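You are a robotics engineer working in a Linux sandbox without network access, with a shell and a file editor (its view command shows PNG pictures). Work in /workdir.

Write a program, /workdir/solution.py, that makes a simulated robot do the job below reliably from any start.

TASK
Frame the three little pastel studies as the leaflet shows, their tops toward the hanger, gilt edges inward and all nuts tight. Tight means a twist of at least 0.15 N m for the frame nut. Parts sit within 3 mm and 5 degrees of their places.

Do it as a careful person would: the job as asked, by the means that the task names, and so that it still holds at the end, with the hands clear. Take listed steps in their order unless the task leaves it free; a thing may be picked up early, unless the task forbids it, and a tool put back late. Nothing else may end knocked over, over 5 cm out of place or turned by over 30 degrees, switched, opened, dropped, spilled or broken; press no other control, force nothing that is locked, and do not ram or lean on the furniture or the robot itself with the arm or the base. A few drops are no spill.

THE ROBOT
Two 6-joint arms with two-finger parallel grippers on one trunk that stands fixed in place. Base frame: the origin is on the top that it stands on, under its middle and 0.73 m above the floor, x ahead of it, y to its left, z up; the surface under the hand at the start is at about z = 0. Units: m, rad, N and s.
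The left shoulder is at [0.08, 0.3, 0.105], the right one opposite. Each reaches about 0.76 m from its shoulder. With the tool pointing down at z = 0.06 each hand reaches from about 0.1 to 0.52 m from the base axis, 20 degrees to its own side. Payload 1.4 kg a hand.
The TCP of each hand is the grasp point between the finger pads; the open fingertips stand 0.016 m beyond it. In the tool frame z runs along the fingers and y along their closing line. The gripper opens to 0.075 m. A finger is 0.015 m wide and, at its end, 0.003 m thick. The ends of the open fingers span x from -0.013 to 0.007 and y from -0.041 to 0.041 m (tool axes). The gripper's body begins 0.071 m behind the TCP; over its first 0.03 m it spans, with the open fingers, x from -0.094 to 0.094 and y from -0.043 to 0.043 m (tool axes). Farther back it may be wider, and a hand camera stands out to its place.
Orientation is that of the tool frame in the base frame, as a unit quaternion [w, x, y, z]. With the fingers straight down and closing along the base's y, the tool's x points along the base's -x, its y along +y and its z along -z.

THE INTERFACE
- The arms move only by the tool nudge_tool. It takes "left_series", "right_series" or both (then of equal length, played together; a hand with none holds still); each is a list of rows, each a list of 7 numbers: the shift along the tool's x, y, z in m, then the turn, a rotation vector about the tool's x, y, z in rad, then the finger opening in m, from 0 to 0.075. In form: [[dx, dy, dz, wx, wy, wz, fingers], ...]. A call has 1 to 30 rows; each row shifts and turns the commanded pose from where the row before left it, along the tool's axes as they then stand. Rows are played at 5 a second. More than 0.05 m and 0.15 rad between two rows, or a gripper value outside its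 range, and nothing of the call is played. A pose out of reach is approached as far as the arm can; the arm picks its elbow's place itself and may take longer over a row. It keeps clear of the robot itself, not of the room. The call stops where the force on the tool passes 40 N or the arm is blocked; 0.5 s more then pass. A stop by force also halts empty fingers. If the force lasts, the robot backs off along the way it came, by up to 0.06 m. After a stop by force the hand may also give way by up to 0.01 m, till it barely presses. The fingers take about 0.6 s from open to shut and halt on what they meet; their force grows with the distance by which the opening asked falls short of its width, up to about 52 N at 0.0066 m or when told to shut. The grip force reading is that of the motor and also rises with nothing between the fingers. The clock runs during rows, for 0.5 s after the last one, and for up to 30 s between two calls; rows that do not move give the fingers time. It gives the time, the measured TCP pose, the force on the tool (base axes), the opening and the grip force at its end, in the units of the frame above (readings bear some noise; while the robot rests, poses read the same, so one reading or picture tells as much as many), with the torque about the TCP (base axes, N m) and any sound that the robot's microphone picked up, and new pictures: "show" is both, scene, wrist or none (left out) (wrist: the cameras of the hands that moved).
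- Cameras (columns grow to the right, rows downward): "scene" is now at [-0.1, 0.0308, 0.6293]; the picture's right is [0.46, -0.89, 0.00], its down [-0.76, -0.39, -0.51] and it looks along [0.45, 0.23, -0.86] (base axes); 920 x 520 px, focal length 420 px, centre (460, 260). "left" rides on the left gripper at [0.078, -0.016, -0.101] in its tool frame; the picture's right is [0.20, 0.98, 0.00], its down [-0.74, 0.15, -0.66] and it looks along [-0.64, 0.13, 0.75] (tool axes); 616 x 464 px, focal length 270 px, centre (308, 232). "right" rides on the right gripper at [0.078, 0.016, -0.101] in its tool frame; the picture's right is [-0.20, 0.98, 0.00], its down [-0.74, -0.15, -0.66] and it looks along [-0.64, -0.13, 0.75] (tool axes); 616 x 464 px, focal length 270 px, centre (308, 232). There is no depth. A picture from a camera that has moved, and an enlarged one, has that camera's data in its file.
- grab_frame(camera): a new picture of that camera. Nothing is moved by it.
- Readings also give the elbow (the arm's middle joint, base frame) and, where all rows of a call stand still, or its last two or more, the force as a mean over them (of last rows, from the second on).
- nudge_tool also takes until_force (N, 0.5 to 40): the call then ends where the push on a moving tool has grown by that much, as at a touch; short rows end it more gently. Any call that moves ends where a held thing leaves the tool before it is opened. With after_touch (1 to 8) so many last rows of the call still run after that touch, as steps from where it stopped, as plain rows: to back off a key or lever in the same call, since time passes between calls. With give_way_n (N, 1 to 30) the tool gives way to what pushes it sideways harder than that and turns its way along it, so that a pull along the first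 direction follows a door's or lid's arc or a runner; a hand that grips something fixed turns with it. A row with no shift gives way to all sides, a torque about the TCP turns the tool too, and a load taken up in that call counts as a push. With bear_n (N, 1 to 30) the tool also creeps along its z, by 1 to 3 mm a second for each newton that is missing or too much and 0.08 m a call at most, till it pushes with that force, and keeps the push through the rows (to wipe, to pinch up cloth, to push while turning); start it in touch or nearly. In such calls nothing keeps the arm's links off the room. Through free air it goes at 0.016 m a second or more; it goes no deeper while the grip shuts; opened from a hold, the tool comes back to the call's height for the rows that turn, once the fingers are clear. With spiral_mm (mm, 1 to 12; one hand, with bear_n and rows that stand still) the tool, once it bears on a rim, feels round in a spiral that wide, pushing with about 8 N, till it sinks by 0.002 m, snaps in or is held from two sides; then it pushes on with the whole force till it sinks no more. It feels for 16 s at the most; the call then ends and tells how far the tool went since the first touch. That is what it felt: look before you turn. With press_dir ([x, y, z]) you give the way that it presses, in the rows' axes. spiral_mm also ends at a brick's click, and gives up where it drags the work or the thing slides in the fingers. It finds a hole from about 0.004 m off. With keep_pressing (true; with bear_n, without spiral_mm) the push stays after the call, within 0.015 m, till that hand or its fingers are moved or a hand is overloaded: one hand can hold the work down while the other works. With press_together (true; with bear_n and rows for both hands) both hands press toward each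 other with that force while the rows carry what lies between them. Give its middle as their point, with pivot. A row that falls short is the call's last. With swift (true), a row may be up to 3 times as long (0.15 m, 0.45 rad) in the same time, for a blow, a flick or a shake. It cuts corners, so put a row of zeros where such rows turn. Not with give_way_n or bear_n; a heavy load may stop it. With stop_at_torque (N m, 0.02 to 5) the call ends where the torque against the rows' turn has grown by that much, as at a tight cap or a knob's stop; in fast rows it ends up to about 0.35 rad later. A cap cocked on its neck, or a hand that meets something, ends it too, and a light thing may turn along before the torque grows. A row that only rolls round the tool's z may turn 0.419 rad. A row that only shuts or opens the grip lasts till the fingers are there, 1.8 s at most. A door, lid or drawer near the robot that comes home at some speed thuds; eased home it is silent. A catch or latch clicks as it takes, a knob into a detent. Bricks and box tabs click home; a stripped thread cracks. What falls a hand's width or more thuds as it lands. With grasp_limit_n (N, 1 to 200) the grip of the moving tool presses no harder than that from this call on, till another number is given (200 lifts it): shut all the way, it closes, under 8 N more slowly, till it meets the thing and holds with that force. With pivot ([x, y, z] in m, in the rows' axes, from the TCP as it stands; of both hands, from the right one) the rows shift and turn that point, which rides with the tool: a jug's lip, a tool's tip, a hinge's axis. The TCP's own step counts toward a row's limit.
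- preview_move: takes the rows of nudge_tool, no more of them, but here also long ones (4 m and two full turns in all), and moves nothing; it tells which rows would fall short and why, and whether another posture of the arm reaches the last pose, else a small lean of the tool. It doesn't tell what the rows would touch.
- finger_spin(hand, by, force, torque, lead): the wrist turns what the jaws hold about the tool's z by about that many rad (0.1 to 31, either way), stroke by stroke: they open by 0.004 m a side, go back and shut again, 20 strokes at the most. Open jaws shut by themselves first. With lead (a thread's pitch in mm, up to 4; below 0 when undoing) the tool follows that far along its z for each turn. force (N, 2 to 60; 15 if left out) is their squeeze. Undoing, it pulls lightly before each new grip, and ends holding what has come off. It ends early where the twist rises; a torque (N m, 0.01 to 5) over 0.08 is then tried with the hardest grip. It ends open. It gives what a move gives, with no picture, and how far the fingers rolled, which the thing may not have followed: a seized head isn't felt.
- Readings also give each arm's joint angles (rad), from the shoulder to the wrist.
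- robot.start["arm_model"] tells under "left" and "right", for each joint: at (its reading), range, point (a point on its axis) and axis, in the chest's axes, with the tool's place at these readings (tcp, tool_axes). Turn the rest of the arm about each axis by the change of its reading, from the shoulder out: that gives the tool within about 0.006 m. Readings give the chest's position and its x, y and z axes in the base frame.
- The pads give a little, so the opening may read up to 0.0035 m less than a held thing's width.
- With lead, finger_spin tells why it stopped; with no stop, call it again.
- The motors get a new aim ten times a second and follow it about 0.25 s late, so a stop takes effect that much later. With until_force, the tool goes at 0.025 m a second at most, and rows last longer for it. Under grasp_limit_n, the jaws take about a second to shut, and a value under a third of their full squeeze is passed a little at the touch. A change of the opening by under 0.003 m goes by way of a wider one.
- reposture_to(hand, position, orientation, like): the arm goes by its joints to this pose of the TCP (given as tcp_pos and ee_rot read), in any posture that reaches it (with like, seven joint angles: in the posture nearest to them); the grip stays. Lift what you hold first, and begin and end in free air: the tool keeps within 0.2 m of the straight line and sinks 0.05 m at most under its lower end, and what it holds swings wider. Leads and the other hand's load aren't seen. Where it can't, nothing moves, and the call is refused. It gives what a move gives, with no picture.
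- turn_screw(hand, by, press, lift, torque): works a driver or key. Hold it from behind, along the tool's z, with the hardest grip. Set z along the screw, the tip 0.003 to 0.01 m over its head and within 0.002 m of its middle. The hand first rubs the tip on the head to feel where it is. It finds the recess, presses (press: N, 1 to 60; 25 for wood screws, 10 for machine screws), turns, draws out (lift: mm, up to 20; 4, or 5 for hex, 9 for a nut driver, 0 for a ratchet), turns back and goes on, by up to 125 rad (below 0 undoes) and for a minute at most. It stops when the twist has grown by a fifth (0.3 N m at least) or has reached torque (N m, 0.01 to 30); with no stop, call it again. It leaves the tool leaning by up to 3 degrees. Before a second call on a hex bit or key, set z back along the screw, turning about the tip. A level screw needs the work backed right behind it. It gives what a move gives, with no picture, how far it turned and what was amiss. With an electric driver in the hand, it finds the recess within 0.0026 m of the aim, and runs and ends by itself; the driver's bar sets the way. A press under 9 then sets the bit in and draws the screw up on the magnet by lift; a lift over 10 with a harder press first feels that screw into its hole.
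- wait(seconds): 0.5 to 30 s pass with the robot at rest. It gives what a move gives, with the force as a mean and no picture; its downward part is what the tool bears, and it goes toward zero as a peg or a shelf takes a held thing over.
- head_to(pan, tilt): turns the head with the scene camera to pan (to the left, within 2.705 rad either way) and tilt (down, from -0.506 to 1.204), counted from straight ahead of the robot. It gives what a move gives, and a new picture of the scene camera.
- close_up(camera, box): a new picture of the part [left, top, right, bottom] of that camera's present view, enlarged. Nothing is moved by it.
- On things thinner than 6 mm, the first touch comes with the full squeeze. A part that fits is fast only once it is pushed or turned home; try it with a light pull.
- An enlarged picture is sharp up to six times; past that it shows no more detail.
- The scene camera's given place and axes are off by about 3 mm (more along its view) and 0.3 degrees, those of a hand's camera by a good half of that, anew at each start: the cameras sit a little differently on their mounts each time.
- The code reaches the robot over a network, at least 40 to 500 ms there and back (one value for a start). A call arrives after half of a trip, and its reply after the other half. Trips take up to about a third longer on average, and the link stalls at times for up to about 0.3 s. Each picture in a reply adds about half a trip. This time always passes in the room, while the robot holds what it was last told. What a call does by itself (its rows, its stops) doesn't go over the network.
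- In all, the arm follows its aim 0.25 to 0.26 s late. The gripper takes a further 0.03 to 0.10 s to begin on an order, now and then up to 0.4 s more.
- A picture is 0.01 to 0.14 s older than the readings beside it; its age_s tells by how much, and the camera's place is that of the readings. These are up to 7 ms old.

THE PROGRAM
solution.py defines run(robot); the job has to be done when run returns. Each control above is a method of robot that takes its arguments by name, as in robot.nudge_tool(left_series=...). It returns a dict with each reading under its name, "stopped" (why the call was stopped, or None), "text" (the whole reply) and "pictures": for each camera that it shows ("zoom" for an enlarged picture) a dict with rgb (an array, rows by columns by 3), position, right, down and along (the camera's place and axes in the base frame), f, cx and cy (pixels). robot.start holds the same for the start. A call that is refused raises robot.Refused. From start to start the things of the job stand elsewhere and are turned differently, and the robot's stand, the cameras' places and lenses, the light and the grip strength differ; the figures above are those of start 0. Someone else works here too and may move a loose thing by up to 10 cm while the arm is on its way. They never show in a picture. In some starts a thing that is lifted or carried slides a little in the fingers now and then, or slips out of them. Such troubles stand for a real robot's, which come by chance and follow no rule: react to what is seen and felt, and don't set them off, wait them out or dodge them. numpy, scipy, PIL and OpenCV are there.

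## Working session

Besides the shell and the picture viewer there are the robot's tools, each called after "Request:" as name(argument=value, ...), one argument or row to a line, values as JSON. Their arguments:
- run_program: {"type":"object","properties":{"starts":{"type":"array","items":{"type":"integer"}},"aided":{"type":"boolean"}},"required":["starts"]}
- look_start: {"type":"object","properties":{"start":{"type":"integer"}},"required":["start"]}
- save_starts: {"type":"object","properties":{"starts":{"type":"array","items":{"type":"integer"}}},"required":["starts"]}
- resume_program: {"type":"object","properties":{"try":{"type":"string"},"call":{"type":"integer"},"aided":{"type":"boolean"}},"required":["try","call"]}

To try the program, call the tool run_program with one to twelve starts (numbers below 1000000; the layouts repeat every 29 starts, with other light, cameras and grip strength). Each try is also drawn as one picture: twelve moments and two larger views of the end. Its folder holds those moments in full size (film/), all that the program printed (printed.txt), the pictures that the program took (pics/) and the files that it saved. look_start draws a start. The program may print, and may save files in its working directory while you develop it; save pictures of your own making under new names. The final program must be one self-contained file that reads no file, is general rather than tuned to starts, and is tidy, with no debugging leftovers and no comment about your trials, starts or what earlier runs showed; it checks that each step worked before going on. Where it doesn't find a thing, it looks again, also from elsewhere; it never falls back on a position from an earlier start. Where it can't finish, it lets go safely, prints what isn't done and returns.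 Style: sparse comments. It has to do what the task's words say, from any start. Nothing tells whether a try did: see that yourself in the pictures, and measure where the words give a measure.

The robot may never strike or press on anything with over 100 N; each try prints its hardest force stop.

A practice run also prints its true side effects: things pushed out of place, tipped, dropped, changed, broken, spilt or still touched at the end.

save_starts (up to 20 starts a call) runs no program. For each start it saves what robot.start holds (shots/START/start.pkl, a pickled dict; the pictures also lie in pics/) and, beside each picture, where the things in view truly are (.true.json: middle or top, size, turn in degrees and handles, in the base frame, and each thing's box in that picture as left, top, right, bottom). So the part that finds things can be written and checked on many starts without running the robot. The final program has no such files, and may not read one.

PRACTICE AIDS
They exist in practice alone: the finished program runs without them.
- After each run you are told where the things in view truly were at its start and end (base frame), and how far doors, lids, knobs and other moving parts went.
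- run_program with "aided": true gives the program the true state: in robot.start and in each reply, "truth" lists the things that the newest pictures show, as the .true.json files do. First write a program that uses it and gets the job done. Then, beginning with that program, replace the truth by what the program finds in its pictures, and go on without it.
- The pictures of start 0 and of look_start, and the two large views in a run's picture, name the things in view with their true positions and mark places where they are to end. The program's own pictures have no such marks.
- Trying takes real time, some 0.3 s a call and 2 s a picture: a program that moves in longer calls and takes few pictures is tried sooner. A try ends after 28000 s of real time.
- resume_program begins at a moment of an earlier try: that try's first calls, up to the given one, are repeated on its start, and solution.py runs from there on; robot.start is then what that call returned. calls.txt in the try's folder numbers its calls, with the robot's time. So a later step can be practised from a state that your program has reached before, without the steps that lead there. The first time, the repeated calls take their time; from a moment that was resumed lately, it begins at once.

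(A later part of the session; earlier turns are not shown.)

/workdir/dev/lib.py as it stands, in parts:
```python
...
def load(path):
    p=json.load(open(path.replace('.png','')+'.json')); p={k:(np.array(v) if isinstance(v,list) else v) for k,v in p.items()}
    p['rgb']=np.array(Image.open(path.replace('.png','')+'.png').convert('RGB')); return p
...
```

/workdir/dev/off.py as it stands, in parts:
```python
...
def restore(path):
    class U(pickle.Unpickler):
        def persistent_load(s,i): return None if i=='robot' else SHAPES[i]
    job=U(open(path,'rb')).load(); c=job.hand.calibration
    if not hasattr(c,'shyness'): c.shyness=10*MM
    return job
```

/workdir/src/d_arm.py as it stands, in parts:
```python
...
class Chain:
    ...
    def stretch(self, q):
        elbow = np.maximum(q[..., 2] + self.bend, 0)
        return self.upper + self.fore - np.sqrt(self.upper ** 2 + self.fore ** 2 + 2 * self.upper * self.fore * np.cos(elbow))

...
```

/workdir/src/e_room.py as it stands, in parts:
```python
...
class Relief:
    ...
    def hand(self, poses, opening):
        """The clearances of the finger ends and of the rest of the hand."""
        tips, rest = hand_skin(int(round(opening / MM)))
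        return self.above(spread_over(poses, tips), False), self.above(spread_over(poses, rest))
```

```bash
cd /workdir; cat dev/dbg.py dev/lib.py dev/off.py dev/seg.sh dev/ed.py dev/mont.py; cat /tmp/mon.txt | tail -3
```

```text
"""dev hooks: logging, overlays, checkpoints"""
import lib
from lib import *
import os, copyreg
LOG=open('log.txt','w')
def log(*a): print(*a,file=LOG,flush=True)
lib.log=log
class Spy:
    def __init__(s,robot): s.r=robot; s.start=robot.start; s.Refused=robot.Refused; s.n=0; s.truth=robot.start.get('truth'); s.last=None; s.pics=0
    def __getattr__(s,name):
        def call(**kw):
            r=getattr(s.r,name)(**kw); s.n+=1; s.last=r; s.pics+=len(r.get('pictures') or {})
            if r.get('truth'): s.truth=r['truth']
            extra=[l for l in r['text'].split('\n') if l.strip() and not l.startswith(('left_','right_','clock','chest','head','left joints','right joints'))]
            if name not in('grab_frame','close_up') and (r['stopped'] or extra): log('   #%d'%s.n,name,'stopped=',r['stopped'],' / '.join(extra)[:400])
            return r
        return call
SPY=[None]; T0=time.time()
_fit=lib.fit
def fit2(views,fitted,bodies,priors,reach,tries=0):
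    before={b:b.local.copy() for b in priors}
    cov=_fit(views,fitted,bodies,priors,reach,tries)
    if sys._getframe(1).f_code.co_name=='search': return cov
    n=SPY[0].n
    log(' fit#%d %s reach %.0f'%(n,sys._getframe(1).f_code.co_name,reach*1e3),' '.join('%s:%.2f/%d'%(b.name[:1]+b.name.split()[-1][:3],b.support,b.seen) for b in fitted if b.seen>8))
    if len(priors)<6:
        for k,b in enumerate(priors):
            log('     ',b.name,'moved',fd(gap(b.pose@inv(b.local)@before[b],b.pose)),'sd',fd(np.sqrt(np.diag(cov))[6*k:6*k+6]),fmt(b.pose))
    poor=agreement(fitted)[0]<0.72 or any(b.support<0.8 for b in priors if b in fitted and b.shape is not BACK)
    for k,v in enumerate(views if poor else []):
        Image.fromarray(draw(v,fitted,bodies,1.5 if v.rgb.shape[1]<700 else 1)).save('f%03d_%d.jpg'%(n,k),quality=88)
    return cov
import sys
lib.fit=fit2
SHAPES={s.name:s for s in (BACK,STUDY,GLAZING,NUT,LEAFLET,REST,LONG_SPACER,SHORT_SPACER,LONG_MOULDING,SHORT_MOULDING)}
class P(pickle.Pickler):
    def persistent_id(s,o):
        if isinstance(o,Shape): return o.name
        if isinstance(o,Spy): return 'robot'
def checkpoint(job,tag):
    P(open('ck_%03d.pkl'%SPY[0].n,'wb')).dump(job); log('CHECKPOINT',SPY[0].n,tag,'t=%.0f'%(SPY[0].last or {}).get('clock',0),'pics',SPY[0].pics,'cpu %.0f wall %.0f'%(time.process_time(),time.time()-T0))
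def restore(path,robot):
    class U(pickle.Unpickler):
        def persistent_load(s,i): return robot if i=='robot' else SHAPES[i]
    robot.n=int(path.split('ck_')[1][:-4])
    return U(open(path,'rb')).load()
def begin(robot):
    SPY[0]=Spy(robot); return SPY[0]
def truth(*names):
    log('  truth',[(t['name'][-12:],t['centre'],t['yaw'],t['tilt']) for t in SPY[0].truth or [] if any(n in t['name'] for n in names)])
lib.truth=truth
MOVES=open('moves.txt','w')
_play=Hand.play
def play2(self,path,opening=None,**kw):
    a0,q0=self.aim,self.q
    r=_play(self,path,opening,**kw)
    prev=path[-2] if len(path)>1 else a0
    print(json.dumps(dict(n=SPY[0].n,a0=list(a0),q0=list(q0),prev=list(prev),a=list(self.aim),q=list(self.q),f=list(self.force),t=list(self.torque),w=self.width,step=kw.get('step',0.035),by=sys._getframe(2).f_code.co_name+'/'+sys._getframe(3).f_code.co_name)),file=MOVES,flush=True)
    return r
Hand.play=play2
import traceback
def steps(job,n,until=None):
    for k in range(n):
        open_=[s for s in job.slots if not s.done]
        if not open_ or until is not None and open_[0].stage>until: break
        try: job.next_step()
        except Trouble as t:
            log('TROUBLE',t); log(traceback.format_exc()[-600:]); checkpoint(job,'trouble'); return
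        checkpoint(job,'step')
def measure(job,tag):
    b=job.bench; h=b.hand; cal=h.calibration
    pic=b.robot.grab_frame(camera='left')['pictures']['left']; v=b.wrist_view(pic)
    q0=h.chain.joints(camera_pose(pic)@inv(h.lens))[0]
    h.body.pose=cal.pose(q0); J=cal.slopes(q0)[:,:6]; D=loose(2*MM,0.5*DEG)+J@np.diag(np.array([.5,2,2,3,1,1])*DEG)**2@J.T
    ps=[p for p in b.parts if not p.rides(h.body)]
    fit([v],ps,b.known(),{h.body:D},35*MM,6000)
    q=cal.solve(h.pose)[0]
    sup=sum(p.support*p.seen for p in ps)/sum(p.seen for p in ps)
    log('M',tag,'q',(q0/DEG).round(1),'true-read',((q-q0)/DEG).round(2),fd(gap(cal.pose(q0),h.pose)),'sup %.2f'%sup,'F',h.force,h.torque); h.body.pose=cal.pose(h.q)
def resume(robot,*paths):
    q=np.array(robot.start['left_joint angles'])[JOINTS]
    for p in paths:
        job=restore('/workdir/runs/%s/ck_%03d.pkl'%p,robot)
        if norm(job.hand.q-q)<0.012: log("resumed",p); upgrade(job); return job
    raise Exception('no checkpoint')
def mm(v): return (np.asarray(v)*1000).round(1).tolist()
lib.mm=mm

def upgrade(job):
    c=job.hand.calibration
    if not hasattr(c,'shyness'): c.shyness=10*MM
    b=job.bench
    if not hasattr(b,'parking'):
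        b.parking=np.r_[-1.0,0.447,1.33,1.382,1.566,0.009]; job.plan.whim=0.01; job.origin=None
        for p in b.known(): p.askew=False; p.seated=any(s.part is p for s in job.slots)
        old=job.slots; job.slots=make_slots()
        for s,o in zip(job.slots,old): s.part=o.part
        b.area=(about_z(-2*DEG)[:2,:2],np.array([0.15,-0.09]),np.array([0.88,0.345]))
    for s in job.slots: s.turns=getattr(s,'turns',0.0)
def step_done(job): checkpoint(job,'step')
def setback(job,t): log('TROUBLE',t); log(traceback.format_exc()[-700:]); checkpoint(job,'trouble')
lib.step_done,lib.setback=step_done,setback
import glob, json, pickle, time
for _f in sorted(glob.glob('/workdir/src/[a-z]_*.py')):
    exec(compile(open(_f).read(),_f,'exec'))
from PIL import Image
np.set_printoptions(precision=4,suppress=True,linewidth=200)
def save(a,n='/tmp/m.png'): Image.fromarray(np.clip(a,0,255).astype(np.uint8)).save(n)
def load(path):
    p=json.load(open(path.replace('.png','')+'.json')); p={k:(np.array(v) if isinstance(v,list) else v) for k,v in p.items()}
    p['rgb']=np.array(Image.open(path.replace('.png','')+'.png').convert('RGB')); return p
def draw(view,fitted,bodies,k=1,gamma=0.8):
    im=cv2.resize((255*(view.rgb/255.)**gamma).astype(np.uint8),None,fx=k,fy=k,interpolation=cv2.INTER_CUBIC)
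    for b in fitted:
        e=edge_evidence(view,b,bodies,2*MM)
        if not e: continue
        uv=view.project(e['X']); ok=((e['strength']*np.exp(-0.5*(e['at']/1.3)**2)).max(1))>0.2
        for (u,v),o in zip(uv,ok): cv2.circle(im,(int(((u+.5)*k-.5)*16),int(((v+.5)*k-.5)*16)),14,(0,255,0) if o else (255,0,0),-1,cv2.LINE_AA,4)
    return im
SH={'frame back':BACK,'long spacer':LONG_SPACER,'short spacer':SHORT_SPACER,'long moulding':LONG_MOULDING,'short moulding':SHORT_MOULDING,'glazing sheet':GLAZING,'frame nut':NUT}
def truth_bodies(things):
    out=[]
    for t in things:
        s=SH.get(t['name'],STUDY if 'study' in t['name'] else None)
        if s is None: continue
        yaw=t['yaw']*DEG+(np.pi if s in (BACK,STUDY) else 0)
        M=flat(t['centre'][0],t['centre'][1],t['foot_top_z'][0],yaw)
        if s is BACK: M=M@frame(None,[0,0.0115,0])
        out.append(Body(s,M,t['name']))
    return out
def qpose(r,h='left'):
    q=r[h+'_ee_rot']; return frame(Rotation.from_quat([q[1],q[2],q[3],q[0]]).as_matrix(),r[h+'_tcp_pos'])
def fmt(M): return '[%.1f %.1f %.1f | yaw %.2f lean %.2f]'%(*(M[:3,3]*1000),yaw_of(M)/DEG,lean_of(M)/DEG)
def fd(d): return '[%s | %s]'%(' '.join('%.1f'%(x*1000) for x in d[:3]),' '.join('%.2f'%(x/DEG) for x in d[3:]))
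from lib import *
import lib
lib.log=print
SHAPES={s.name:s for s in (BACK,STUDY,GLAZING,NUT,LEAFLET,REST,LONG_SPACER,SHORT_SPACER,LONG_MOULDING,SHORT_MOULDING)}
def restore(path):
    class U(pickle.Unpickler):
        def persistent_load(s,i): return None if i=='robot' else SHAPES[i]
    job=U(open(path,'rb')).load(); c=job.hand.calibration
    if not hasattr(c,'shyness'): c.shyness=10*MM
    return job
seg () 
{ 
    grep -v '^  File\|^File\|^    \(rai\|self\|ret\|hand\|way\|bench\|(self\)\|Traceback\|^$\|^lib.Tr\|\^\^\|None stops so far: [0-9]*$' runs/$1/log.txt | awk -v a=$2 -v b=$3 '/^CHECKPOINT/{n=$2} n>=a && n<b' | cut -c1-${4:-200}
}
def sub(f,*pairs):
    f='/workdir/src/'+f; s=open(f).read()
    for a,b in zip(pairs[::2],pairs[1::2]):
        assert s.count(a)==1,(f,a,s.count(a))
        s=s.replace(a,b)
    open(f,'w').write(s)
def swap(f,start,end,text):
    f='/workdir/src/'+f; s=open(f).read(); a=s.index(start); b=s.index(end,a+1) if end else len(s)
    open(f,'w').write(s[:a]+text+s[b:])
import sys,glob
from PIL import Image, ImageDraw
def mont(files,out,cols=2,w=616):
    ims=[Image.open(f).convert('RGB') for f in files]
    ims=[i.resize((w,int(i.height*w/i.width)),Image.LANCZOS) if i.width!=w else i for i in ims]
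    h=max(i.height for i in ims); rows=(len(ims)+cols-1)//cols
    M=Image.new('RGB',(w*cols,h*rows))
    for k,(i,f) in enumerate(zip(ims,files)):
        ImageDraw.Draw(i).text((3,3),f.split('/')[-1],fill=(255,0,255)); M.paste(i,(k%cols*w,k//cols*h))
    M.save(out)
if __name__=='__main__':
    run=glob.glob('/workdir/runs/%s_*'%sys.argv[1])[0] if '_' not in sys.argv[1] else '/workdir/runs/'+sys.argv[1]
    cols=int(sys.argv[2]); w=int(sys.argv[3])
    fs=[]
    for n in sys.argv[4:]:
        fs+=sorted(glob.glob(run+'/pics/%s*.png'%n)) or sorted(glob.glob(run+'/%s*'%n))
    mont(fs,'/tmp/m.png',cols,w)
23:37:40 used 366 avail 3618 load 0.36 n 1 maxrss 16
23:38:10 used 364 avail 3620 load 0.22 n 1 maxrss 16
23:38:40 used 363 avail 3621 load 0.13 n 1 maxrss 16
```

```bash
cd /workdir; grep -n 'PLAN\|TROUBLE\|TIGHT\|CHECKPOINT\|stopped= [^N]' runs/049_start12/log.txt | cut -c1-220 | tail -75
```

```text
527:PLAN shift [501.8 152.8 9.0 | yaw -1.82 lean 0.01] [503.6 170.4 9.0 | yaw 49.22 lean 0.01] long spacer [-0.5 67.8 12.0 | yaw 179.94 lean 0.00] [-23.3 0.0 20.8 | yaw 180.00 lean 170.00]
571:CHECKPOINT 288 step t=0 pics 128 cpu 55 wall 613
573:PLAN place short spacer 1.0069515919308718 [4.2 -0.0 20.9 | yaw 180.00 lean 155.00] [125.0 0.0 12.0 | yaw 90.00 lean 0.00]
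632:CHECKPOINT 320 step t=0 pics 141 cpu 58 wall 685
634:PLAN place glazing 2.126470878245774 [-0.2 75.6 6.0 | yaw 160.92 lean 124.39] [0.0 -0.2 34.7 | yaw 0.00 lean 4.00]
735:CHECKPOINT 361 step t=0 pics 154 cpu 63 wall 789
740:PLAN place long moulding 0.5584230918503403 [15.1 0.0 20.3 | yaw 0.00 lean 170.00] [0.0 68.0 33.0 | yaw 180.00 lean 0.00]
800:CHECKPOINT 397 step t=0 pics 167 cpu 67 wall 937
808:PLAN place long moulding 1.4997422920506418 [-4.2 0.0 19.7 | yaw 180.00 lean 155.00] [0.0 -68.0 33.0 | yaw 0.00 lean 0.00]
877:CHECKPOINT 440 step t=0 pics 182 cpu 72 wall 1094
894:PLAN place short moulding 0.16000000000000003 [-1.7 0.0 20.8 | yaw 0.00 lean 170.00] [-125.0 0.0 33.0 | yaw -90.00 lean 0.00]
1014:CHECKPOINT 499 step t=0 pics 202 cpu 79 wall 1356
1028:PLAN fetch short moulding [157.8 253.9 9.0 | yaw -91.78 lean 0.00] [224.4 211.2 9.0 | yaw -128.30 lean 0.00] [61.0 0.0 20.0 | yaw 0.00 lean 160.00]
1053:CHECKPOINT 516 step t=0 pics 211 cpu 81 wall 1412
1064:PLAN place short moulding 1.1805058404247133 [17.6 -0.0 20.9 | yaw 180.00 lean 155.00] [125.0 0.0 33.0 | yaw 90.00 lean 0.00]
1133:CHECKPOINT 548 step t=0 pics 224 cpu 85 wall 1498
1143:PLAN place nut 0.0 [0.0 0.0 21.5 | yaw 0.00 lean 180.00] [-125.0 68.0 47.0 | yaw 0.00 lean 0.00]
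1212:CHECKPOINT 582 step t=0 pics 241 cpu 90 wall 1584
1227:PLAN tighten [-125.0 68.0 47.0 | yaw 0.00 lean 0.00] 25
1259:   #650 nudge_tool stopped= stopped in row 9 (left hand): the torque grew by the amount asked; the commanded pose is now the measured one stopped in row 9 (left hand): the torque grew by the amount asked; the comman
1261:   #654 nudge_tool stopped= stopped in row 8 (left hand): the torque grew by the amount asked; the commanded pose is now the measured one stopped in row 8 (left hand): the torque grew by the amount asked; the comman
1263:TIGHT True 6.241666666666668
1264:CHECKPOINT 656 step t=996 pics 248 cpu 93 wall 2010
1279:PLAN shift [500.2 167.6 9.0 | yaw 46.45 lean 0.02] [317.7 187.3 9.0 | yaw 50.90 lean 0.02] long moulding [0.1 67.6 33.0 | yaw -179.88 lean 0.00] [41.7 -0.0 20.5 | yaw 180.00 lean 175.00]
1335:CHECKPOINT 686 step t=0 pics 265 cpu 100 wall 2126
1341:PLAN place nut 0.0 [0.0 0.0 21.5 | yaw 0.00 lean 180.00] [-125.0 -68.0 47.0 | yaw -120.00 lean 0.00]
1438:CHECKPOINT 731 step t=0 pics 286 cpu 107 wall 2251
1449:PLAN tighten [-125.0 -68.0 47.0 | yaw 0.00 lean 0.00] 25
1478:   #801 nudge_tool stopped= stopped in row 5 (left hand): the torque grew by the amount asked; the commanded pose is now the measured one stopped in row 5 (left hand): the torque grew by the amount asked; the comman
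1480:   #805 nudge_tool stopped= stopped in row 4 (left hand): the torque grew by the amount asked; the commanded pose is now the measured one stopped in row 4 (left hand): the torque grew by the amount asked; the comman
1482:TIGHT True 6.144444444444445
1483:CHECKPOINT 807 step t=1236 pics 293 cpu 109 wall 2632
1494:PLAN rake [688.5 207.0 9.0 | yaw -0.07 lean 0.00] [700.4 206.3 35.0 | yaw 81.58 lean 134.00] [-69.2, 10.2, -0.0]
1567:CHECKPOINT 825 step t=0 pics 300 cpu 113 wall 2683
1581:PLAN fetch nut [626.1 216.5 9.0 | yaw -0.02 lean 0.00] [534.6 247.9 9.0 | yaw -0.02 lean 0.00] [-1.7 1.0 22.2 | yaw -30.00 lean 150.00]
1606:CHECKPOINT 843 step t=0 pics 309 cpu 115 wall 2730
1614:TROUBLE the nut has moved
1620:CHECKPOINT 844 trouble t=0 pics 310 cpu 115 wall 2733
1631:PLAN place nut 0.2038087594157859 [-0.7 -0.2 22.3 | yaw 15.00 lean 170.00] [125.0 -68.0 47.0 | yaw -80.00 lean 0.00]
1702:CHECKPOINT 887 step t=0 pics 329 cpu 123 wall 2856
1712:TROUBLE the nut has moved
1718:CHECKPOINT 888 trouble t=0 pics 330 cpu 124 wall 2858
1730:PLAN tighten [125.0 -68.0 47.0 | yaw 0.00 lean 0.00] 25
1768:   #966 nudge_tool stopped= stopped in row 6 (left hand): the torque grew by the amount asked; the commanded pose is now the measured one stopped in row 6 (left hand): the torque grew by the amount asked; the comman
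1770:   #970 nudge_tool stopped= stopped in row 3 (left hand): the torque grew by the amount asked; the commanded pose is now the measured one stopped in row 3 (left hand): the torque grew by the amount asked; the comman
1772:TIGHT True 6.144444444444445
1773:CHECKPOINT 972 step t=1516 pics 339 cpu 131 wall 3180
1780:PLAN rake [794.6 180.8 9.0 | yaw 0.14 lean 0.00] [802.8 177.4 32.1 | yaw 60.79 lean 120.00] [-61.1, 34.2, -0.0]
1786:   #980 nudge_tool stopped= stopped in row 1 (left hand): the force on the tool passed its limit at 40 N (the readings are from after the stop); the commanded pose is now the measured one stops so far: 1, the hardes
1787:TROUBLE the arm stopped: stopped in row 1 (left hand): the force on the tool passed its limit at 40 N (the readings are from after the stop); the commanded pose is now the measured one
1801:CHECKPOINT 980 trouble t=1532 pics 342 cpu 132 wall 3197
1811:PLAN rake [794.7 180.8 9.0 | yaw 0.14 lean 0.00] [802.8 177.4 32.1 | yaw 60.79 lean 120.00] [-61.1, 34.2, -0.0]
1813:   #988 nudge_tool stopped= stopped in row 11 (left hand): the force on the tool passed its limit at 40 N (the readings are from after the stop); the commanded pose is now the measured one stops so far: 2, the harde
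1814:TROUBLE the arm stopped: stopped in row 11 (left hand): the force on the tool passed its limit at 40 N (the readings are from after the stop); the commanded pose is now the measured one
1829:CHECKPOINT 988 trouble t=1554 pics 345 cpu 134 wall 3220
1839:PLAN rake [794.7 180.8 9.0 | yaw 0.14 lean 0.00] [802.8 177.4 32.1 | yaw 60.79 lean 120.00] [-61.1, 34.2, -0.0]
1841:   #996 nudge_tool stopped= stopped in row 11 (left hand): the force on the tool passed its limit at 40 N (the readings are from after the stop); the commanded pose is now the measured one stops so far: 3, the harde
1842:TROUBLE the arm stopped: stopped in row 11 (left hand): the force on the tool passed its limit at 40 N (the readings are from after the stop); the commanded pose is now the measured one
1857:CHECKPOINT 996 trouble t=1575 pics 348 cpu 135 wall 3245
1867:PLAN rake [795.0 180.7 9.0 | yaw 0.14 lean 0.00] [803.2 177.2 32.1 | yaw 60.78 lean 120.00] [-61.1, 34.2, -0.0]
1878:   #1010 nudge_tool stopped= stopped in row 2 (left hand): the force on the tool passed its limit at 40 N (the readings are from after the stop); the commanded pose is now the measured one stops so far: 4, the harde
1879:TROUBLE the arm stopped: stopped in row 2 (left hand): the force on the tool passed its limit at 40 N (the readings are from after the stop); the commanded pose is now the measured one
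1893:CHECKPOINT 1010 trouble t=1602 pics 353 cpu 137 wall 3285
1903:PLAN rake [795.4 181.5 9.0 | yaw 0.14 lean 0.00] [803.6 178.1 32.1 | yaw 60.85 lean 120.00] [-61.1, 34.1, -0.0]
1905:   #1018 nudge_tool stopped= stopped in row 11 (left hand): the force on the tool passed its limit at 40 N (the readings are from after the stop); the commanded pose is now the measured one stops so far: 5, the hard
1906:TROUBLE the arm stopped: stopped in row 11 (left hand): the force on the tool passed its limit at 40 N (the readings are from after the stop); the commanded pose is now the measured one
1921:CHECKPOINT 1018 trouble t=1625 pics 356 cpu 139 wall 3315
1931:PLAN rake [795.7 181.6 9.0 | yaw 0.14 lean 0.00] [803.8 178.2 32.1 | yaw 60.85 lean 120.00] [-61.1, 34.1, -0.0]
1939:   #1029 nudge_tool stopped= stopped in row 2 (left hand): the force on the tool passed its limit at 40 N (the readings are from after the stop); the commanded pose is now the measured one stops so far: 6, the harde
1940:TROUBLE the arm stopped: stopped in row 2 (left hand): the force on the tool passed its limit at 40 N (the readings are from after the stop); the commanded pose is now the measured one
1954:CHECKPOINT 1029 trouble t=1649 pics 361 cpu 140 wall 3353
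1964:PLAN rake [796.2 181.8 9.0 | yaw 0.15 lean 0.00] [804.3 178.4 32.1 | yaw 60.88 lean 120.00] [-61.2, 34.1, -0.0]
1966:   #1037 nudge_tool stopped= stopped in row 12 (left hand): the force on the tool passed its limit at 40 N (the readings are from after the stop); the commanded pose is now the measured one stops so far: 7, the hard
1967:TROUBLE the arm stopped: stopped in row 12 (left hand): the force on the tool passed its limit at 40 N (the readings are from after the stop); the commanded pose is now the measured one
1982:CHECKPOINT 1037 trouble t=1672 pics 364 cpu 142 wall 3384
```

```bash
cd /workdir; sed -n '1773,1816p;1867,1880p' runs/049_start12/log.txt | cut -c1-330; grep -c . runs/049_start12/moves.txt; python3 - <<'E'
import json,numpy as np
np.set_printoptions(precision=1,suppress=True,linewidth=200)
for l in open('/workdir/runs/049_start12/moves.txt'):
    m=json.loads(l)
    if 973<=m['n']<=1012: print(m['n'],m['by'],'a',np.degrees(m['a']),'q',np.degrees(m['q']),'f',np.array(m['f']),'t',np.array(m['t'])*10)
E
ls runs/049_start12 | head -40
```

```text
CHECKPOINT 972 step t=1516 pics 339 cpu 131 wall 3180
 fit#973 strays reach 4 bbac:0.76/116 lmou:0.99/171 lmou:0.56/193 smou:0.78/115 smou:0.97/106 hhil:0.87/65 bbir:0.86/69 ppea:0.94/43 nnut:0.87/26 nnut:0.95/23 nnut:0.84/17 nnut:1.00/14 rres:0.98/38
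      back moved [1.2 -0.5 0.0 | 0.00 -0.00 -0.57] sd [0.1 0.1 0.0 | 0.00 0.00 0.04] [327.8 186.5 9.0 | yaw 50.60 lean 0.03]
      nut moved [-0.3 0.1 -0.0 | -0.00 -0.00 0.00] sd [0.7 0.5 0.0 | 0.00 0.00 0.70] [794.3 180.9 9.0 | yaw 0.14 lean 0.00]
 fit#973 refit reach 16 bbac:0.75/116 lmou:0.99/171 lmou:0.56/193 smou:0.78/115 smou:0.97/106 hhil:0.86/65 bbir:0.86/69 ppea:0.94/43 nnut:0.86/26 nnut:0.95/23 nnut:0.84/17
      back moved [0.0 -0.0 0.0 | 0.00 -0.00 -0.01] sd [0.1 0.1 0.0 | 0.00 0.00 0.04] [327.8 186.4 9.0 | yaw 50.59 lean 0.03]
polish back 0.82/2.61 -> 0.82/2.61 [0.0 -0.0 0.0 | 0.00 -0.00 -0.01]
PLAN rake [794.6 180.8 9.0 | yaw 0.14 lean 0.00] [802.8 177.4 32.1 | yaw 60.79 lean 120.00] [-61.1, 34.2, -0.0]
 fit#977 look reach 30 nnut:1.00/33
      hand moved [-6.8 -1.4 -5.4 | -0.06 1.90 -0.13] sd [0.6 1.5 0.9 | 0.63 0.48 0.57] [795.4 177.6 47.8 | yaw 59.38 lean 121.76]
 fit#977 look reach 5 nnut:1.00/33 rres:0.64/51
      hand moved [-1.1 2.0 1.3 | 0.14 -0.62 0.06] sd [1.6 2.3 1.2 | 1.69 1.66 2.68] [794.3 179.6 49.1 | yaw 60.21 lean 121.29]
      nut moved [0.1 -0.1 -0.0 | 0.00 0.00 -0.00] sd [1.2 1.5 0.0 | 0.00 0.00 1.00] [794.7 180.7 9.0 | yaw 0.14 lean 0.00]
   #980 nudge_tool stopped= stopped in row 1 (left hand): the force on the tool passed its limit at 40 N (the readings are from after the stop); the commanded pose is now the measured one stops so far: 1, the hardest at 40 N / stopped in row 1 (left hand): the force on the tool passed its limit at 40 N (the readings are from aft
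TROUBLE the arm stopped: stopped in row 1 (left hand): the force on the tool passed its limit at 40 N (the readings are from after the stop); the commanded pose is now the measured one
r/src/j_job.py", line 396, in fetch
    self.rake(part, *way)
    ~~~~~~~~~^^^^^^^^^^^^
  File "/workdir/src/j_job.py", line 126, in rake
    hand.settle(raised(hook, 5 * MM), PAD[None], 2 * MM, rise, 7)
    ~~~~~~~~~~~^^^^^^^^^^^^^^^^^^^^^^^^^^^^^^^^^^^^^^^^^^^^^^^^^^
  File "/workdir/src/g_hand.py", line 154, in settle
    self.must([q + self.trim], step=10 * MM)
    ~~~~~~~~~^^^^^^^^^^^^^^^^^^^^^^^^^^^^^^^
  File "/workdir/src/g_hand.py", line 141, in must
    raise Trouble(f'the arm stopped: {stop}')
lib.Trouble: the arm stopped: stopped in row 1 (left hand): the force on the tool passed its limit at 40 N (the readings are from after the stop); the commanded pose is now the measured one

CHECKPOINT 980 trouble t=1532 pics 342 cpu 132 wall 3197
   #981 nudge_tool stopped= None stops so far: 1, the hardest at 40 N
   #982 nudge_tool stopped= None stops so far: 1, the hardest at 40 N
   #983 nudge_tool stopped= None stops so far: 1, the hardest at 40 N
 fit#986 strays reach 4 bbac:0.91/199 lmou:1.00/338 lmou:0.46/383 smou:0.68/176 smou:0.92/177 hhil:0.86/131 bbir:0.85/149 ppea:0.93/78 nnut:0.89/27 nnut:0.92/59 nnut:0.92/62 nnut:1.00/25 rres:0.77/88
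      back moved [-0.0 0.0 0.0 | 0.00 -0.00 0.07] sd [0.0 0.0 0.0 | 0.00 0.00 0.02] [327.8 186.5 9.0 | yaw 50.68 lean 0.03]
      nut moved [-0.0 0.1 -0.0 | -0.00 0.00 0.00] sd [0.3 0.2 0.0 | 0.00 0.00 0.70] [794.7 180.8 9.0 | yaw 0.14 lean 0.00]
 fit#986 refit reach 16 bbac:0.91/199 lmou:1.00/338 lmou:0.46/383 smou:0.68/176 smou:0.92/177 hhil:0.86/131 bbir:0.86/149 ppea:0.93/78 nnut:0.91/27 nnut:0.92/59 nnut:0.94/62
      back moved [-0.0 -0.0 0.0 | 0.00 -0.00 -0.00] sd [0.0 0.0 0.0 | 0.00 0.00 0.02] [327.8 186.5 9.0 | yaw 50.67 lean 0.03]
polish back 0.80/4.91 -> 0.80/4.91 [-0.0 -0.0 0.0 | 0.00 -0.00 -0.00]
PLAN rake [794.7 180.8 9.0 | yaw 0.14 lean 0.00] [802.8 177.4 32.1 | yaw 60.79 lean 120.00] [-61.1, 34.2, -0.0]
   #987 nudge_tool stopped= None stops so far: 1, the hardest at 40 N
   #988 nudge_tool stopped= stopped in row 11 (left hand): the force on the tool passed its limit at 40 N (the readings are from after the stop); the commanded pose is now the measured one stops so far: 2, the hardest at 40 N / stopped in row 11 (left hand): the force on the tool passed its limit at 40 N (the readings are from a
TROUBLE the arm stopped: stopped in row 11 (left hand): the force on the tool passed its limit at 40 N (the readings are from after the stop); the commanded pose is now the measured one
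        ~~~~~~~~~~^^^^^
  File "/workdir/src/j_job.py", line 396, in fetch
PLAN rake [795.0 180.7 9.0 | yaw 0.14 lean 0.00] [803.2 177.2 32.1 | yaw 60.78 lean 120.00] [-61.1, 34.2, -0.0]
   #1003 nudge_tool stopped= None stops so far: 3, the hardest at 40 N
   #1004 nudge_tool stopped= None stops so far: 3, the hardest at 40 N
 fit#1006 look reach 30 nnut:0.98/34
      hand moved [-6.9 -2.6 -2.8 | -0.14 1.72 -0.23] sd [0.6 1.5 0.9 | 0.63 0.48 0.57] [793.0 174.7 48.3 | yaw 58.78 lean 121.87]
 fit#1006 look reach 5 nnut:0.99/33 rres:0.65/53
      hand moved [-1.9 2.6 1.7 | 0.61 -1.37 -0.56] sd [1.5 2.3 1.2 | 1.22 1.24 2.32] [791.1 177.3 50.0 | yaw 60.38 lean 120.99]
      nut moved [0.1 0.0 -0.0 | 0.00 0.00 0.01] sd [1.2 1.5 0.0 | 0.00 0.00 1.00] [795.1 180.7 9.0 | yaw 0.14 lean 0.00]
   #1007 nudge_tool stopped= None stops so far: 3, the hardest at 40 N
   #1008 nudge_tool stopped= None stops so far: 3, the hardest at 40 N
   #1009 nudge_tool stopped= None stops so far: 3, the hardest at 40 N
   #1010 nudge_tool stopped= stopped in row 2 (left hand): the force on the tool passed its limit at 40 N (the readings are from after the stop); the commanded pose is now the measured one stops so far: 4, the hardest at 40 N / stopped in row 2 (left hand): the force on the tool passed its limit at 40 N (the readings are from af
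TROUBLE the arm stopped: stopped in row 2 (left hand): the force on the tool passed its limit at 40 N (the readings are from after the stop); the commanded pose is now the measured one
r/src/j_job.py", line 396, in fetch
645
975 travel/rake a [  8.7  73.6  30.7  13.1  73.2 -99.8] q [  8.7  73.2  31.2  13.   73.7 -99.4] f [-6.5  1.6  0.4] t [0.2 0.  0.3]
978 settle/rake a [  8.7  76.9  25.7  13.9  73.3 -99.9] q [  8.8  77.1  27.   13.5  73.5 -99.7] f [-15.    2.6   0.2] t [ 0.  -1.4 -0.1]
979 settle/rake a [  8.7  76.8  25.5  13.6  73.2 -99.9] q [  8.7  76.5  28.1  12.9  73.5 -99.8] f [-25.6   3.5  -2.1] t [-0.1 -1.   0. ]
980 settle/rake a [  8.8  77.3  27.8  13.1  73.4 -99.8] q [  8.8  77.3  27.8  13.1  73.4 -99.8] f [-6.5  1.3 -0.7] t [ 0.5 -1.  -0.3]
981 work/run a [  8.8  71.1  33.9  13.   73.4 -99.8] q [  8.7  70.5  34.3  13.4  73.3 -99.9] f [13.6 -2.4 -0.1] t [-0.1  0.9  0.3]
983 work/run a [-57.3  27.2  62.8  86.   89.5   0.3] q [-57.7  26.5  64.1  85.   88.3  -0.2] f [0.9 2.5 1.1] t [ 0.  -0.4  0.1]
988 travel/rake a [  8.9  75.7  28.7  13.9  73.9 -99.7] q [  8.9  75.7  28.7  13.9  73.9 -99.7] f [-7.7  1.5 -1.1] t [-0.8 -0.6 -0.6]
989 work/run a [  8.9  70.   33.9  14.4  73.9 -99.7] q [  8.8  70.3  32.   15.8  73.8 -99.7] f [10.9 -1.8  0.9] t [ 0.   0.4 -0.5]
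991 work/run a [-57.3  27.2  62.8  86.   89.5   0.3] q [-57.7  27.7  62.   85.7  88.3  -0.5] f [ 1.6  1.9 -0.5] t [ 0.6 -0.9 -0.6]
996 travel/rake a [  8.7  76.   28.5  14.6  73.5 -99.6] q [  8.7  76.   28.5  14.6  73.5 -99.6] f [15.7 -2.3 -1. ] t [0.5 2.  0. ]
997 work/run a [  8.7  70.2  33.9  15.   73.5 -99.6] q [  8.7  70.6  32.9  16.1  73.4 -99.6] f [-8.4  1.1  0.6] t [-0.6 -0.7  0.1]
999 work/run a [-57.3  27.2  62.8  86.   89.5   0.3] q [-57.3  27.7  62.   85.6  89.   -0.2] f [2.1 1.6 0.4] t [ 0.8 -0.6  0. ]
1004 travel/rake a [  8.7  77.5  23.7  16.1  73.3 -99.9] q [  8.8  75.   27.8  14.1  73.5 -99.8] f [-7.3  0.6 -0.2] t [-0.4  0.1  0.7]
1007 settle/rake a [  8.7  78.6  23.7  15.8  73.5 -99.5] q [  8.8  76.4  27.5  14.7  73.5 -99.5] f [-19.8   3.5   0.3] t [-0.1  0.4 -0.2]
1008 settle/rake a [  8.7  79.8  23.7  15.9  73.4 -99.5] q [  8.7  78.   27.   12.5  73.3 -99.9] f [-0.7  0.   0.9] t [ 0.5 -0.8  0.8]
1009 settle/rake a [  8.7  80.   23.7  17.   73.5 -99.2] q [   8.8   77.1   26.4   13.2   73.4 -100.1] f [-32.8   3.8   3.2] t [-0.3  0.8  1.2]
1010 settle/rake a [   8.8   77.6   28.2   11.4   73.2 -100.6] q [   8.8   77.6   28.2   11.4   73.2 -100.6] f [13.7 -2.3 -1.8] t [ 0.1 -0.1  0.2]
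1011 work/run a [   8.8   71.6   33.9   11.8   73.2 -100.6] q [   8.8   70.9   32.5   13.4   73.3 -100.6] f [11.5 -3.   0.9] t [0.7 0.8 0.3]
calls.txt
ck_042.pkl
ck_074.pkl
ck_088.pkl
ck_1010.pkl
ck_1018.pkl
ck_1029.pkl
ck_1037.pkl
ck_119.pkl
ck_142.pkl
ck_177.pkl
ck_197.pkl
ck_233.pkl
ck_261.pkl
ck_288.pkl
ck_320.pkl
ck_361.pkl
ck_397.pkl
ck_440.pkl
ck_499.pkl
ck_516.pkl
ck_548.pkl
ck_582.pkl
ck_656.pkl
ck_686.pkl
ck_731.pkl
ck_807.pkl
ck_825.pkl
ck_843.pkl
ck_844.pkl
ck_887.pkl
ck_888.pkl
ck_972.pkl
ck_980.pkl
ck_988.pkl
ck_996.pkl
f014_0.jpg
f043_0.jpg
f075_0.jpg
f103_0.jpg
```

```bash
cd /workdir; sed -n '1483,1495p;1606,1632p;1702,1730p' runs/049_start12/log.txt | grep -v '^  File\|^    [a-z~^]\|^Trace\|^$' | cut -c1-260; python3 - <<'E'
import json,glob
for s in range(29):
    t=json.load(open(glob.glob(f'/workdir/shots/{s}/pics/*scene*.true.json')[0]))
    t=t if isinstance(t,list) else t.get('things',t)
    import numpy as np
    ns=[x['centre'] for x in t if x['name']=='frame nut']
    print(s,sorted(round(float(np.hypot(c[0]-0.06,c[1]-0.3)),3) for c in ns))
E
python3 - <<'E'
import sys; sys.path.insert(0,'/workdir/dev')
from off import *
j=restore('/workdir/runs/049_start12/ck_972.pkl'); c=j.hand.chain
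print(c.bend/DEG,c.upper,c.fore,c.wrist,c.hand,c.low/DEG,c.high/DEG, j.hand.calibration.x[:6]/DEG, j.hand.calibration.x[6:9])
for e in (15,20,23.7,27,30,35,40): print(e, c.stretch(np.array([0,0,e*DEG,0,0,0]))*1000)
E
```

```text
CHECKPOINT 807 step t=1236 pics 293 cpu 109 wall 2632
 fit#808 strays reach 4 bbac:0.98/105 lmou:0.99/138 lmou:0.61/109 smou:0.88/111 hhil:0.74/37 bbir:0.87/72 ppea:0.99/44 nnut:0.79/27 nnut:0.57/12
      back moved [0.3 -0.8 0.0 | 0.00 -0.00 0.30] sd [0.1 0.1 0.0 | 0.00 0.00 0.05] [323.6 187.5 9.0 | yaw 52.23 lean 0.01]
      nut moved [0.0 0.0 0.0 | 0.00 0.00 -0.00] sd [1.5 1.5 0.0 | 0.01 0.01 0.70] [688.5 207.0 9.0 | yaw -0.07 lean 0.00]
      nut moved [0.0 0.0 0.0 | 0.00 -0.00 -0.00] sd [1.5 1.5 0.0 | 0.01 0.01 0.70] [748.3 205.1 9.0 | yaw 0.03 lean 0.00]
 fit#808 refit reach 16 
      nut moved [-0.0 0.0 0.0 | 0.00 0.00 -0.00] sd [7.0 7.0 0.0 | 0.01 0.01 2.50] [688.5 207.0 9.0 | yaw -0.07 lean 0.00]
polish nut 0.00/0.00 -> 0.00/0.00 [0.0 0.0 0.0 | 0.00 0.00 0.00]
 fit#808 refit reach 16 
      nut moved [-0.0 0.0 0.0 | 0.00 -0.00 -0.00] sd [7.0 7.0 0.0 | 0.01 0.01 2.50] [748.3 205.1 9.0 | yaw 0.03 lean 0.00]
polish nut 0.00/0.00 -> 0.00/0.00 [0.0 0.0 0.0 | 0.00 0.00 0.00]
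PLAN rake [688.5 207.0 9.0 | yaw -0.07 lean 0.00] [700.4 206.3 35.0 | yaw 81.58 lean 134.00] [-69.2, 10.2, -0.0]
 fit#812 look reach 28 nnut:0.98/35 nnut:0.04/27
CHECKPOINT 843 step t=0 pics 309 cpu 115 wall 2730
 fit#844 strays reach 4 bbac:0.79/123 lmou:0.99/182 lmou:0.54/200 smou:0.78/115 smou:0.92/131 hhil:0.86/68 bbir:0.90/72 ppea:0.99/44 nnut:0.89/27 nnut:0.88/24 nnut:0.02/15 rres:0.98/38
      back moved [-0.1 -0.0 0.0 | 0.00 -0.00 0.05] sd [0.1 0.1 0.0 | 0.00 0.00 0.04] [323.9 187.7 9.0 | yaw 52.22 lean 0.02]
      nut moved [-0.1 -0.1 -0.0 | 0.00 -0.00 -0.00] sd [1.0 0.8 0.0 | 0.00 0.00 0.70] [540.7 243.0 9.0 | yaw -0.25 lean 0.00]
      nut moved [-0.0 0.2 0.0 | -0.00 -0.00 0.00] sd [1.5 1.3 0.0 | 0.00 0.00 0.70] [748.2 205.3 9.0 | yaw 0.03 lean 0.00]
 fit#844 refit reach 16 nnut:0.03/15
      nut moved [-0.2 0.8 0.0 | -0.00 -0.00 0.00] sd [6.9 2.7 0.0 | 0.00 0.00 2.50] [748.1 206.0 9.0 | yaw 0.03 lean 0.00]
polish nut 0.02/0.15 -> 0.03/0.15 [-0.2 0.8 0.0 | -0.00 -0.00 0.00]
TROUBLE the nut has moved
lib.Trouble: the nut has moved
CHECKPOINT 844 trouble t=0 pics 310 cpu 115 wall 2733
 fit#849 strays reach 4 bbac:0.91/208 lmou:0.99/337 lmou:0.48/383 smou:0.69/173 smou:0.91/215 hhil:0.83/133 bbir:0.86/149 ppea:0.97/76 nnut:0.87/27 nnut:0.91/59 nnut:1.00/56 nnut:0.01/26 rres:0.80/88
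      back moved [-0.0 0.1 0.0 | 0.00 -0.00 0.06] sd [0.0 0.0 0.0 | 0.00 0.00 0.02] [323.9 187.8 9.0 | yaw 52.28 lean 0.02]
      nut moved [-0.3 -0.3 -0.0 | -0.00 0.00 0.00] sd [0.2 0.2 0.0 | 0.00 0.00 0.70] [540.5 242.8 9.0 | yaw -0.24 lean 0.00]
      nut moved [-0.0 -0.1 -0.0 | 0.00 -0.00 -0.00] sd [1.5 1.3 0.0 | 0.00 0.00 0.70] [748.3 205.0 9.0 | yaw 0.03 lean 0.00]
 fit#849 refit reach 16 bbac:0.91/208 lmou:0.99/337 lmou:0.48/383 smou:0.69/173 smou:0.91/215 hhil:0.82/133 bbir:0.86/149 ppea:0.97/76 nnut:0.86/27 nnut:0.91/59
      back moved [-0.0 -0.0 0.0 | 0.00 -0.00 0.00] sd [0.0 0.0 0.0 | 0.00 0.00 0.02] [323.9 187.8 9.0 | yaw 52.28 lean 0.02]
polish back 0.80/4.86 -> 0.80/4.86 [-0.0 -0.0 0.0 | 0.00 -0.00 0.00]
 fit#849 refit reach 16 nnut:0.03/26
      nut moved [-3.2 -0.9 -0.0 | 0.00 -0.00 -0.00] sd [2.3 2.4 0.0 | 0.00 0.00 2.50] [745.1 204.2 9.0 | yaw 0.03 lean 0.00]
polish nut 0.01/0.26 -> 0.03/0.26 [-3.2 -0.9 -0.0 | 0.00 -0.00 -0.00]
PLAN place nut 0.2038087594157859 [-0.7 -0.2 22.3 | yaw 15.00 lean 170.00] [125.0 -68.0 47.0 | yaw -80.00 lean 0.00]
 fit#852 look reach 22 smou:0.88/48 nnut:1.00/9 nnut:0.25/39 rres:0.98/26
CHECKPOINT 887 step t=0 pics 329 cpu 123 wall 2856
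 fit#888 strays reach 4 bbac:0.87/128 lmou:0.99/204 lmou:0.36/230 smou:0.64/124 smou:0.91/136 hhil:0.82/76 bbir:0.84/76 ppea:0.95/44 nnut:0.87/34 nnut:0.92/31 nnut:0.97/11 nnut:0.01/19
      back moved [-0.0 -0.1 0.0 | 0.00 -0.00 -0.02] sd [0.0 0.0 0.0 | 0.00 0.00 0.03] [324.0 187.9 9.0 | yaw 52.24 lean 0.02]
      nut moved [-0.3 -0.1 -0.0 | 0.00 -0.00 0.00] sd [1.4 1.5 0.0 | 0.00 0.00 0.70] [510.6 232.1 38.0 | yaw 0.26 lean 4.06]
 fit#888 refit reach 16 bbac:0.87/128 lmou:0.99/204 lmou:0.36/230 smou:0.64/124 smou:0.91/136 hhil:0.82/76 bbir:0.84/76 ppea:0.95/44 nnut:0.87/34 nnut:0.92/31 nnut:0.97/11
      back moved [0.0 -0.0 0.0 | 0.00 -0.00 -0.00] sd [0.0 0.0 0.0 | 0.00 0.00 0.03] [324.0 187.9 9.0 | yaw 52.24 lean 0.02]
polish back 0.77/3.03 -> 0.77/3.03 [0.0 -0.0 0.0 | 0.00 -0.00 -0.00]
 fit#888 refit reach 16 nnut:0.05/19
      nut moved [-1.9 -0.7 -0.0 | 0.00 -0.00 0.00] sd [2.2 2.6 0.0 | 0.00 0.00 2.50] [509.0 231.5 38.0 | yaw 0.26 lean 4.06]
polish nut 0.01/0.19 -> 0.05/0.20 [-1.9 -0.7 -0.0 | 0.00 -0.00 0.00]
TROUBLE the nut has moved
lib.Trouble: the nut has moved
CHECKPOINT 888 trouble t=0 pics 330 cpu 124 wall 2858
 fit#893 strays reach 4 bbac:0.93/200 lmou:0.99/337 lmou:0.48/383 smou:0.73/173 smou:0.89/194 hhil:0.82/133 bbir:0.86/149 ppea:0.97/76 nnut:0.86/27 nnut:0.89/59 nnut:0.97/62 nnut:0.00/58 rres:0.80/88
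      back moved [-0.1 -0.1 0.0 | 0.00 -0.00 0.00] sd [0.0 0.0 0.0 | 0.00 0.00 0.02] [323.9 187.7 9.0 | yaw 52.24 lean 0.02]
      nut moved [0.0 0.0 0.0 | 0.00 0.00 0.00] sd [1.5 1.5 0.0 | 0.01 0.01 0.70] [510.9 232.2 38.0 | yaw 0.26 lean 4.06]
 fit#893 refit reach 16 bbac:0.93/200 lmou:0.99/337 lmou:0.48/383 smou:0.73/173 smou:0.89/194 hhil:0.83/133 bbir:0.86/149 ppea:0.97/76 nnut:0.86/27 nnut:0.89/59 nnut:0.97/62
      back moved [-0.0 -0.0 0.0 | 0.00 -0.00 0.00] sd [0.0 0.0 0.0 | 0.00 0.00 0.02] [323.9 187.7 9.0 | yaw 52.24 lean 0.02]
polish back 0.81/4.95 -> 0.81/4.95 [-0.0 -0.0 0.0 | 0.00 -0.00 0.00]
 fit#893 refit reach 16 nnut:0.00/58
      nut moved [0.0 -0.0 0.0 | 0.00 0.00 0.00] sd [7.0 7.0 0.0 | 0.01 0.01 2.50] [510.9 232.2 38.0 | yaw 0.26 lean 4.06]
polish nut 0.00/0.57 -> 0.00/0.57 [0.0 -0.0 0.0 | 0.00 -0.00 0.00]
 fit#893 refit reach 5 nnut:1.00/25
      nut moved [0.2 0.0 0.0 | 0.00 0.00 0.00] sd [0.4 0.3 0.0 | 0.00 0.00 1.00] [794.6 180.8 9.0 | yaw 0.14 lean 0.00]
PLAN tighten [125.0 -68.0 47.0 | yaw 0.00 lean 0.00] 25
0 [0.259, 0.631, 0.691]
1 [0.263, 0.633, 0.692]
2 [0.267, 0.641, 0.701]
3 [0.265, 0.639, 0.698]
4 [0.269, 0.64, 0.699]
5 [0.269, 0.64, 0.7]
6 [0.285, 0.653, 0.713]
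7 [0.271, 0.64, 0.699]
8 [0.276, 0.648, 0.707]
9 [0.271, 0.64, 0.699]
10 [0.261, 0.63, 0.69]
11 [0.28, 0.653, 0.712]
12 [0.27, 0.638, 0.697]
13 [0.275, 0.646, 0.705]
14 [0.286, 0.657, 0.717]
15 [0.271, 0.641, 0.7]
16 [0.283, 0.654, 0.714]
17 [0.26, 0.629, 0.688]
18 [0.258, 0.628, 0.687]
19 [0.266, 0.64, 0.699]
20 [0.271, 0.643, 0.702]
21 [0.261, 0.631, 0.69]
22 [0.268, 0.641, 0.7]
23 [0.268, 0.64, 0.699]
24 [0.282, 0.653, 0.713]
25 [0.265, 0.637, 0.696]
26 [0.26, 0.633, 0.693]
27 [0.276, 0.646, 0.706]
28 [0.267, 0.639, 0.698]
-13.73798614497141 0.26408362311964745 0.25224729929178624 0.07392957941995291 [0.0441 0.     0.1663] [-148.0002  -88.        2.0002  -88.        2.0002 -118.0001] [173.     118.0001 175.0002  88.     178.0002 118.0001] [ 0.3214  0.006   0.0791  4.0288 -0.6116 -0.5824] [ 0.0144  0.0023 -0.004 ]
15 0.03129597227080616
20 0.7703434586013858
23.7 1.9488791542057182
27 3.452216168955413
30 5.187798599396443
35 8.857783784738116
40 13.49322861463531
```

```bash
cd /workdir; grep -n 'nut moved.*\[74[0-9]\.[0-9] 20' runs/049_start12/log.txt | cut -c1-150 | awk -F'sd' '{print substr($1,1,6) $2}' | tail -32; grep -i 'moved\|someone\|other' runs/049_start12/printed.txt | head; ls runs/049_start12 | grep -v '^ck_\|^f[0-9]'
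```

```text
78:    [7.0 7.0 0.0 | 0.01 0.01 2.50] [748.3 205.1 9.0 | yaw 0.03 lean 0.00]
132:   [7.0 7.0 0.0 | 0.01 0.01 2.50] [748.3 205.1 9.0 | yaw 0.03 lean 0.00]
226:   [7.0 7.0 0.0 | 0.01 0.01 2.50] [748.4 205.1 9.0 | yaw 0.03 lean 0.00]
452:   [7.0 7.0 0.0 | 0.01 0.01 2.50] [748.4 205.1 9.0 | yaw 0.03 lean 0.00]
525:   [7.0 7.0 0.0 | 0.01 0.01 2.50] [748.4 205.1 9.0 | yaw 0.03 lean 0.00]
806:   [7.0 7.0 0.0 | 0.01 0.01 2.50] [748.4 205.1 9.0 | yaw 0.03 lean 0.00]
892:   [7.0 7.0 0.0 | 0.01 0.01 2.50] [748.4 205.1 9.0 | yaw 0.03 lean 0.00]
1026:  [7.0 7.0 0.0 | 0.01 0.01 2.50] [748.4 205.1 9.0 | yaw 0.03 lean 0.00]
1139:  [0.4 0.3 0.0 | 0.00 0.00 0.70] [748.3 205.1 9.0 | yaw 0.03 lean 0.00]
1217:  [1.5 1.5 0.0 | 0.01 0.01 0.70] [748.3 205.1 9.0 | yaw 0.03 lean 0.00]
1225:  [7.0 7.0 0.0 | 0.01 0.01 2.50] [748.3 205.1 9.0 | yaw 0.03 lean 0.00]
1269:  [1.5 1.5 0.0 | 0.01 0.01 0.70] [748.3 205.1 9.0 | yaw 0.03 lean 0.00]
1277:  [7.0 7.0 0.0 | 0.01 0.01 2.50] [748.3 205.1 9.0 | yaw 0.03 lean 0.00]
1340:  [0.7 0.5 0.0 | 0.00 0.00 0.70] [748.0 205.1 9.0 | yaw 0.03 lean 0.00]
1442:  [1.5 1.5 0.0 | 0.01 0.01 0.70] [748.3 205.1 9.0 | yaw 0.03 lean 0.00]
1447:  [7.0 7.0 0.0 | 0.01 0.01 2.50] [748.3 205.1 9.0 | yaw 0.03 lean 0.00]
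1487:  [1.5 1.5 0.0 | 0.01 0.01 0.70] [748.3 205.1 9.0 | yaw 0.03 lean 0.00]
1492:  [7.0 7.0 0.0 | 0.01 0.01 2.50] [748.3 205.1 9.0 | yaw 0.03 lean 0.00]
1571:  [1.5 1.5 0.0 | 0.01 0.01 0.70] [748.3 205.1 9.0 | yaw 0.03 lean 0.00]
1579:  [7.0 7.0 0.0 | 0.01 0.01 2.50] [748.3 205.1 9.0 | yaw 0.03 lean 0.00]
1610:  [1.5 1.3 0.0 | 0.00 0.00 0.70] [748.2 205.3 9.0 | yaw 0.03 lean 0.00]
1612:  [6.9 2.7 0.0 | 0.00 0.00 2.50] [748.1 206.0 9.0 | yaw 0.03 lean 0.00]
1624:  [1.5 1.3 0.0 | 0.00 0.00 0.70] [748.3 205.0 9.0 | yaw 0.03 lean 0.00]
1629:  [2.3 2.4 0.0 | 0.00 0.00 2.50] [745.1 204.2 9.0 | yaw 0.03 lean 0.00]
Setback: the nut has moved
Setback: the nut has moved
calls.txt
film
film.png
log.txt
moves.txt
pics
printed.txt
solution.py
```

```bash
cd /workdir; for d in runs/046_* runs/049_*; do echo "$d: $(grep '^TROUBLE' $d/log.txt | cut -c9-60 | uniq -c | sed 's/^ *//' | tr '\n' ';')"; done
```

```text
runs/046_start0: 1 the arm stopped: stopped in row 8 (left hand): the a;3 the arm stopped: out of reach;3 no way to bring the short moulding to its place;
runs/046_start14: 1 the long spacer is not where it was;4 the arm stopped: out of reach;1 the nut is not where it was;1 the nut did not follow;
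runs/046_start17: 1 the arm stopped: stopped in row 8 (left hand): the a;6 the arm stopped: out of reach;
runs/046_start20: 2 missed the hill;5 no way to bring the hill to its place;
runs/046_start27: 7 the glazing has moved;
runs/046_start5: 1 the arm stopped: stopped in row 9 (left hand): the a;3 the arm stopped: out of reach;1 the nut did not follow;2 the nut has moved;
runs/049_start10: 3 missed the birch;4 no way to bring the birch to its place;
runs/049_start12: 1 the arm stopped: stopped in row 7 (left hand): the h;2 the nut has moved;1 the arm stopped: stopped in row 1 (left hand): the f;2 the arm stopped: stopped in row 11 (left hand): the ;1 the arm stopped: stopped in row 2 (left hand): the f;1 the arm stopped: stopped in row 11 (left hand): the ;1 the arm stopped: stopped in row 2 (left hand): the f;1 the arm stopped: stopped in row 12 (left hand): the ;
runs/049_start29: 1 the nut is not on its stud;6 lost sight of the frame;
runs/049_start4: 1 the back did not follow;1 the arm stopped: out of reach;7 lost sight of the frame;
runs/049_start46: 1 the arm stopped: stopped in row 12 (left hand): the ;1 the arm stopped: stopped in row 8 (left hand): the h;1 the arm stopped: stopped in row 9 (left hand): the h;1 missed the nut;1 no free way;10 the nut is not where it was;
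runs/049_start49: 1 the arm stopped: stopped in row 9 (left hand): the a;1 lost sight of the nut in the hand;2 missed the nut;1 lost sight of the frame;1 the nut did not follow;
runs/049_start56: 1 the arm stopped: stopped in row 12 (left hand): the ;1 missed the short moulding;1 the arm stopped: stopped in row 1 (left hand): the h;1 the nut did not follow;
runs/049_start8: 1 the arm stopped: stopped in row 11 (left hand): the ;6 no way to bring the short moulding to its place;
```

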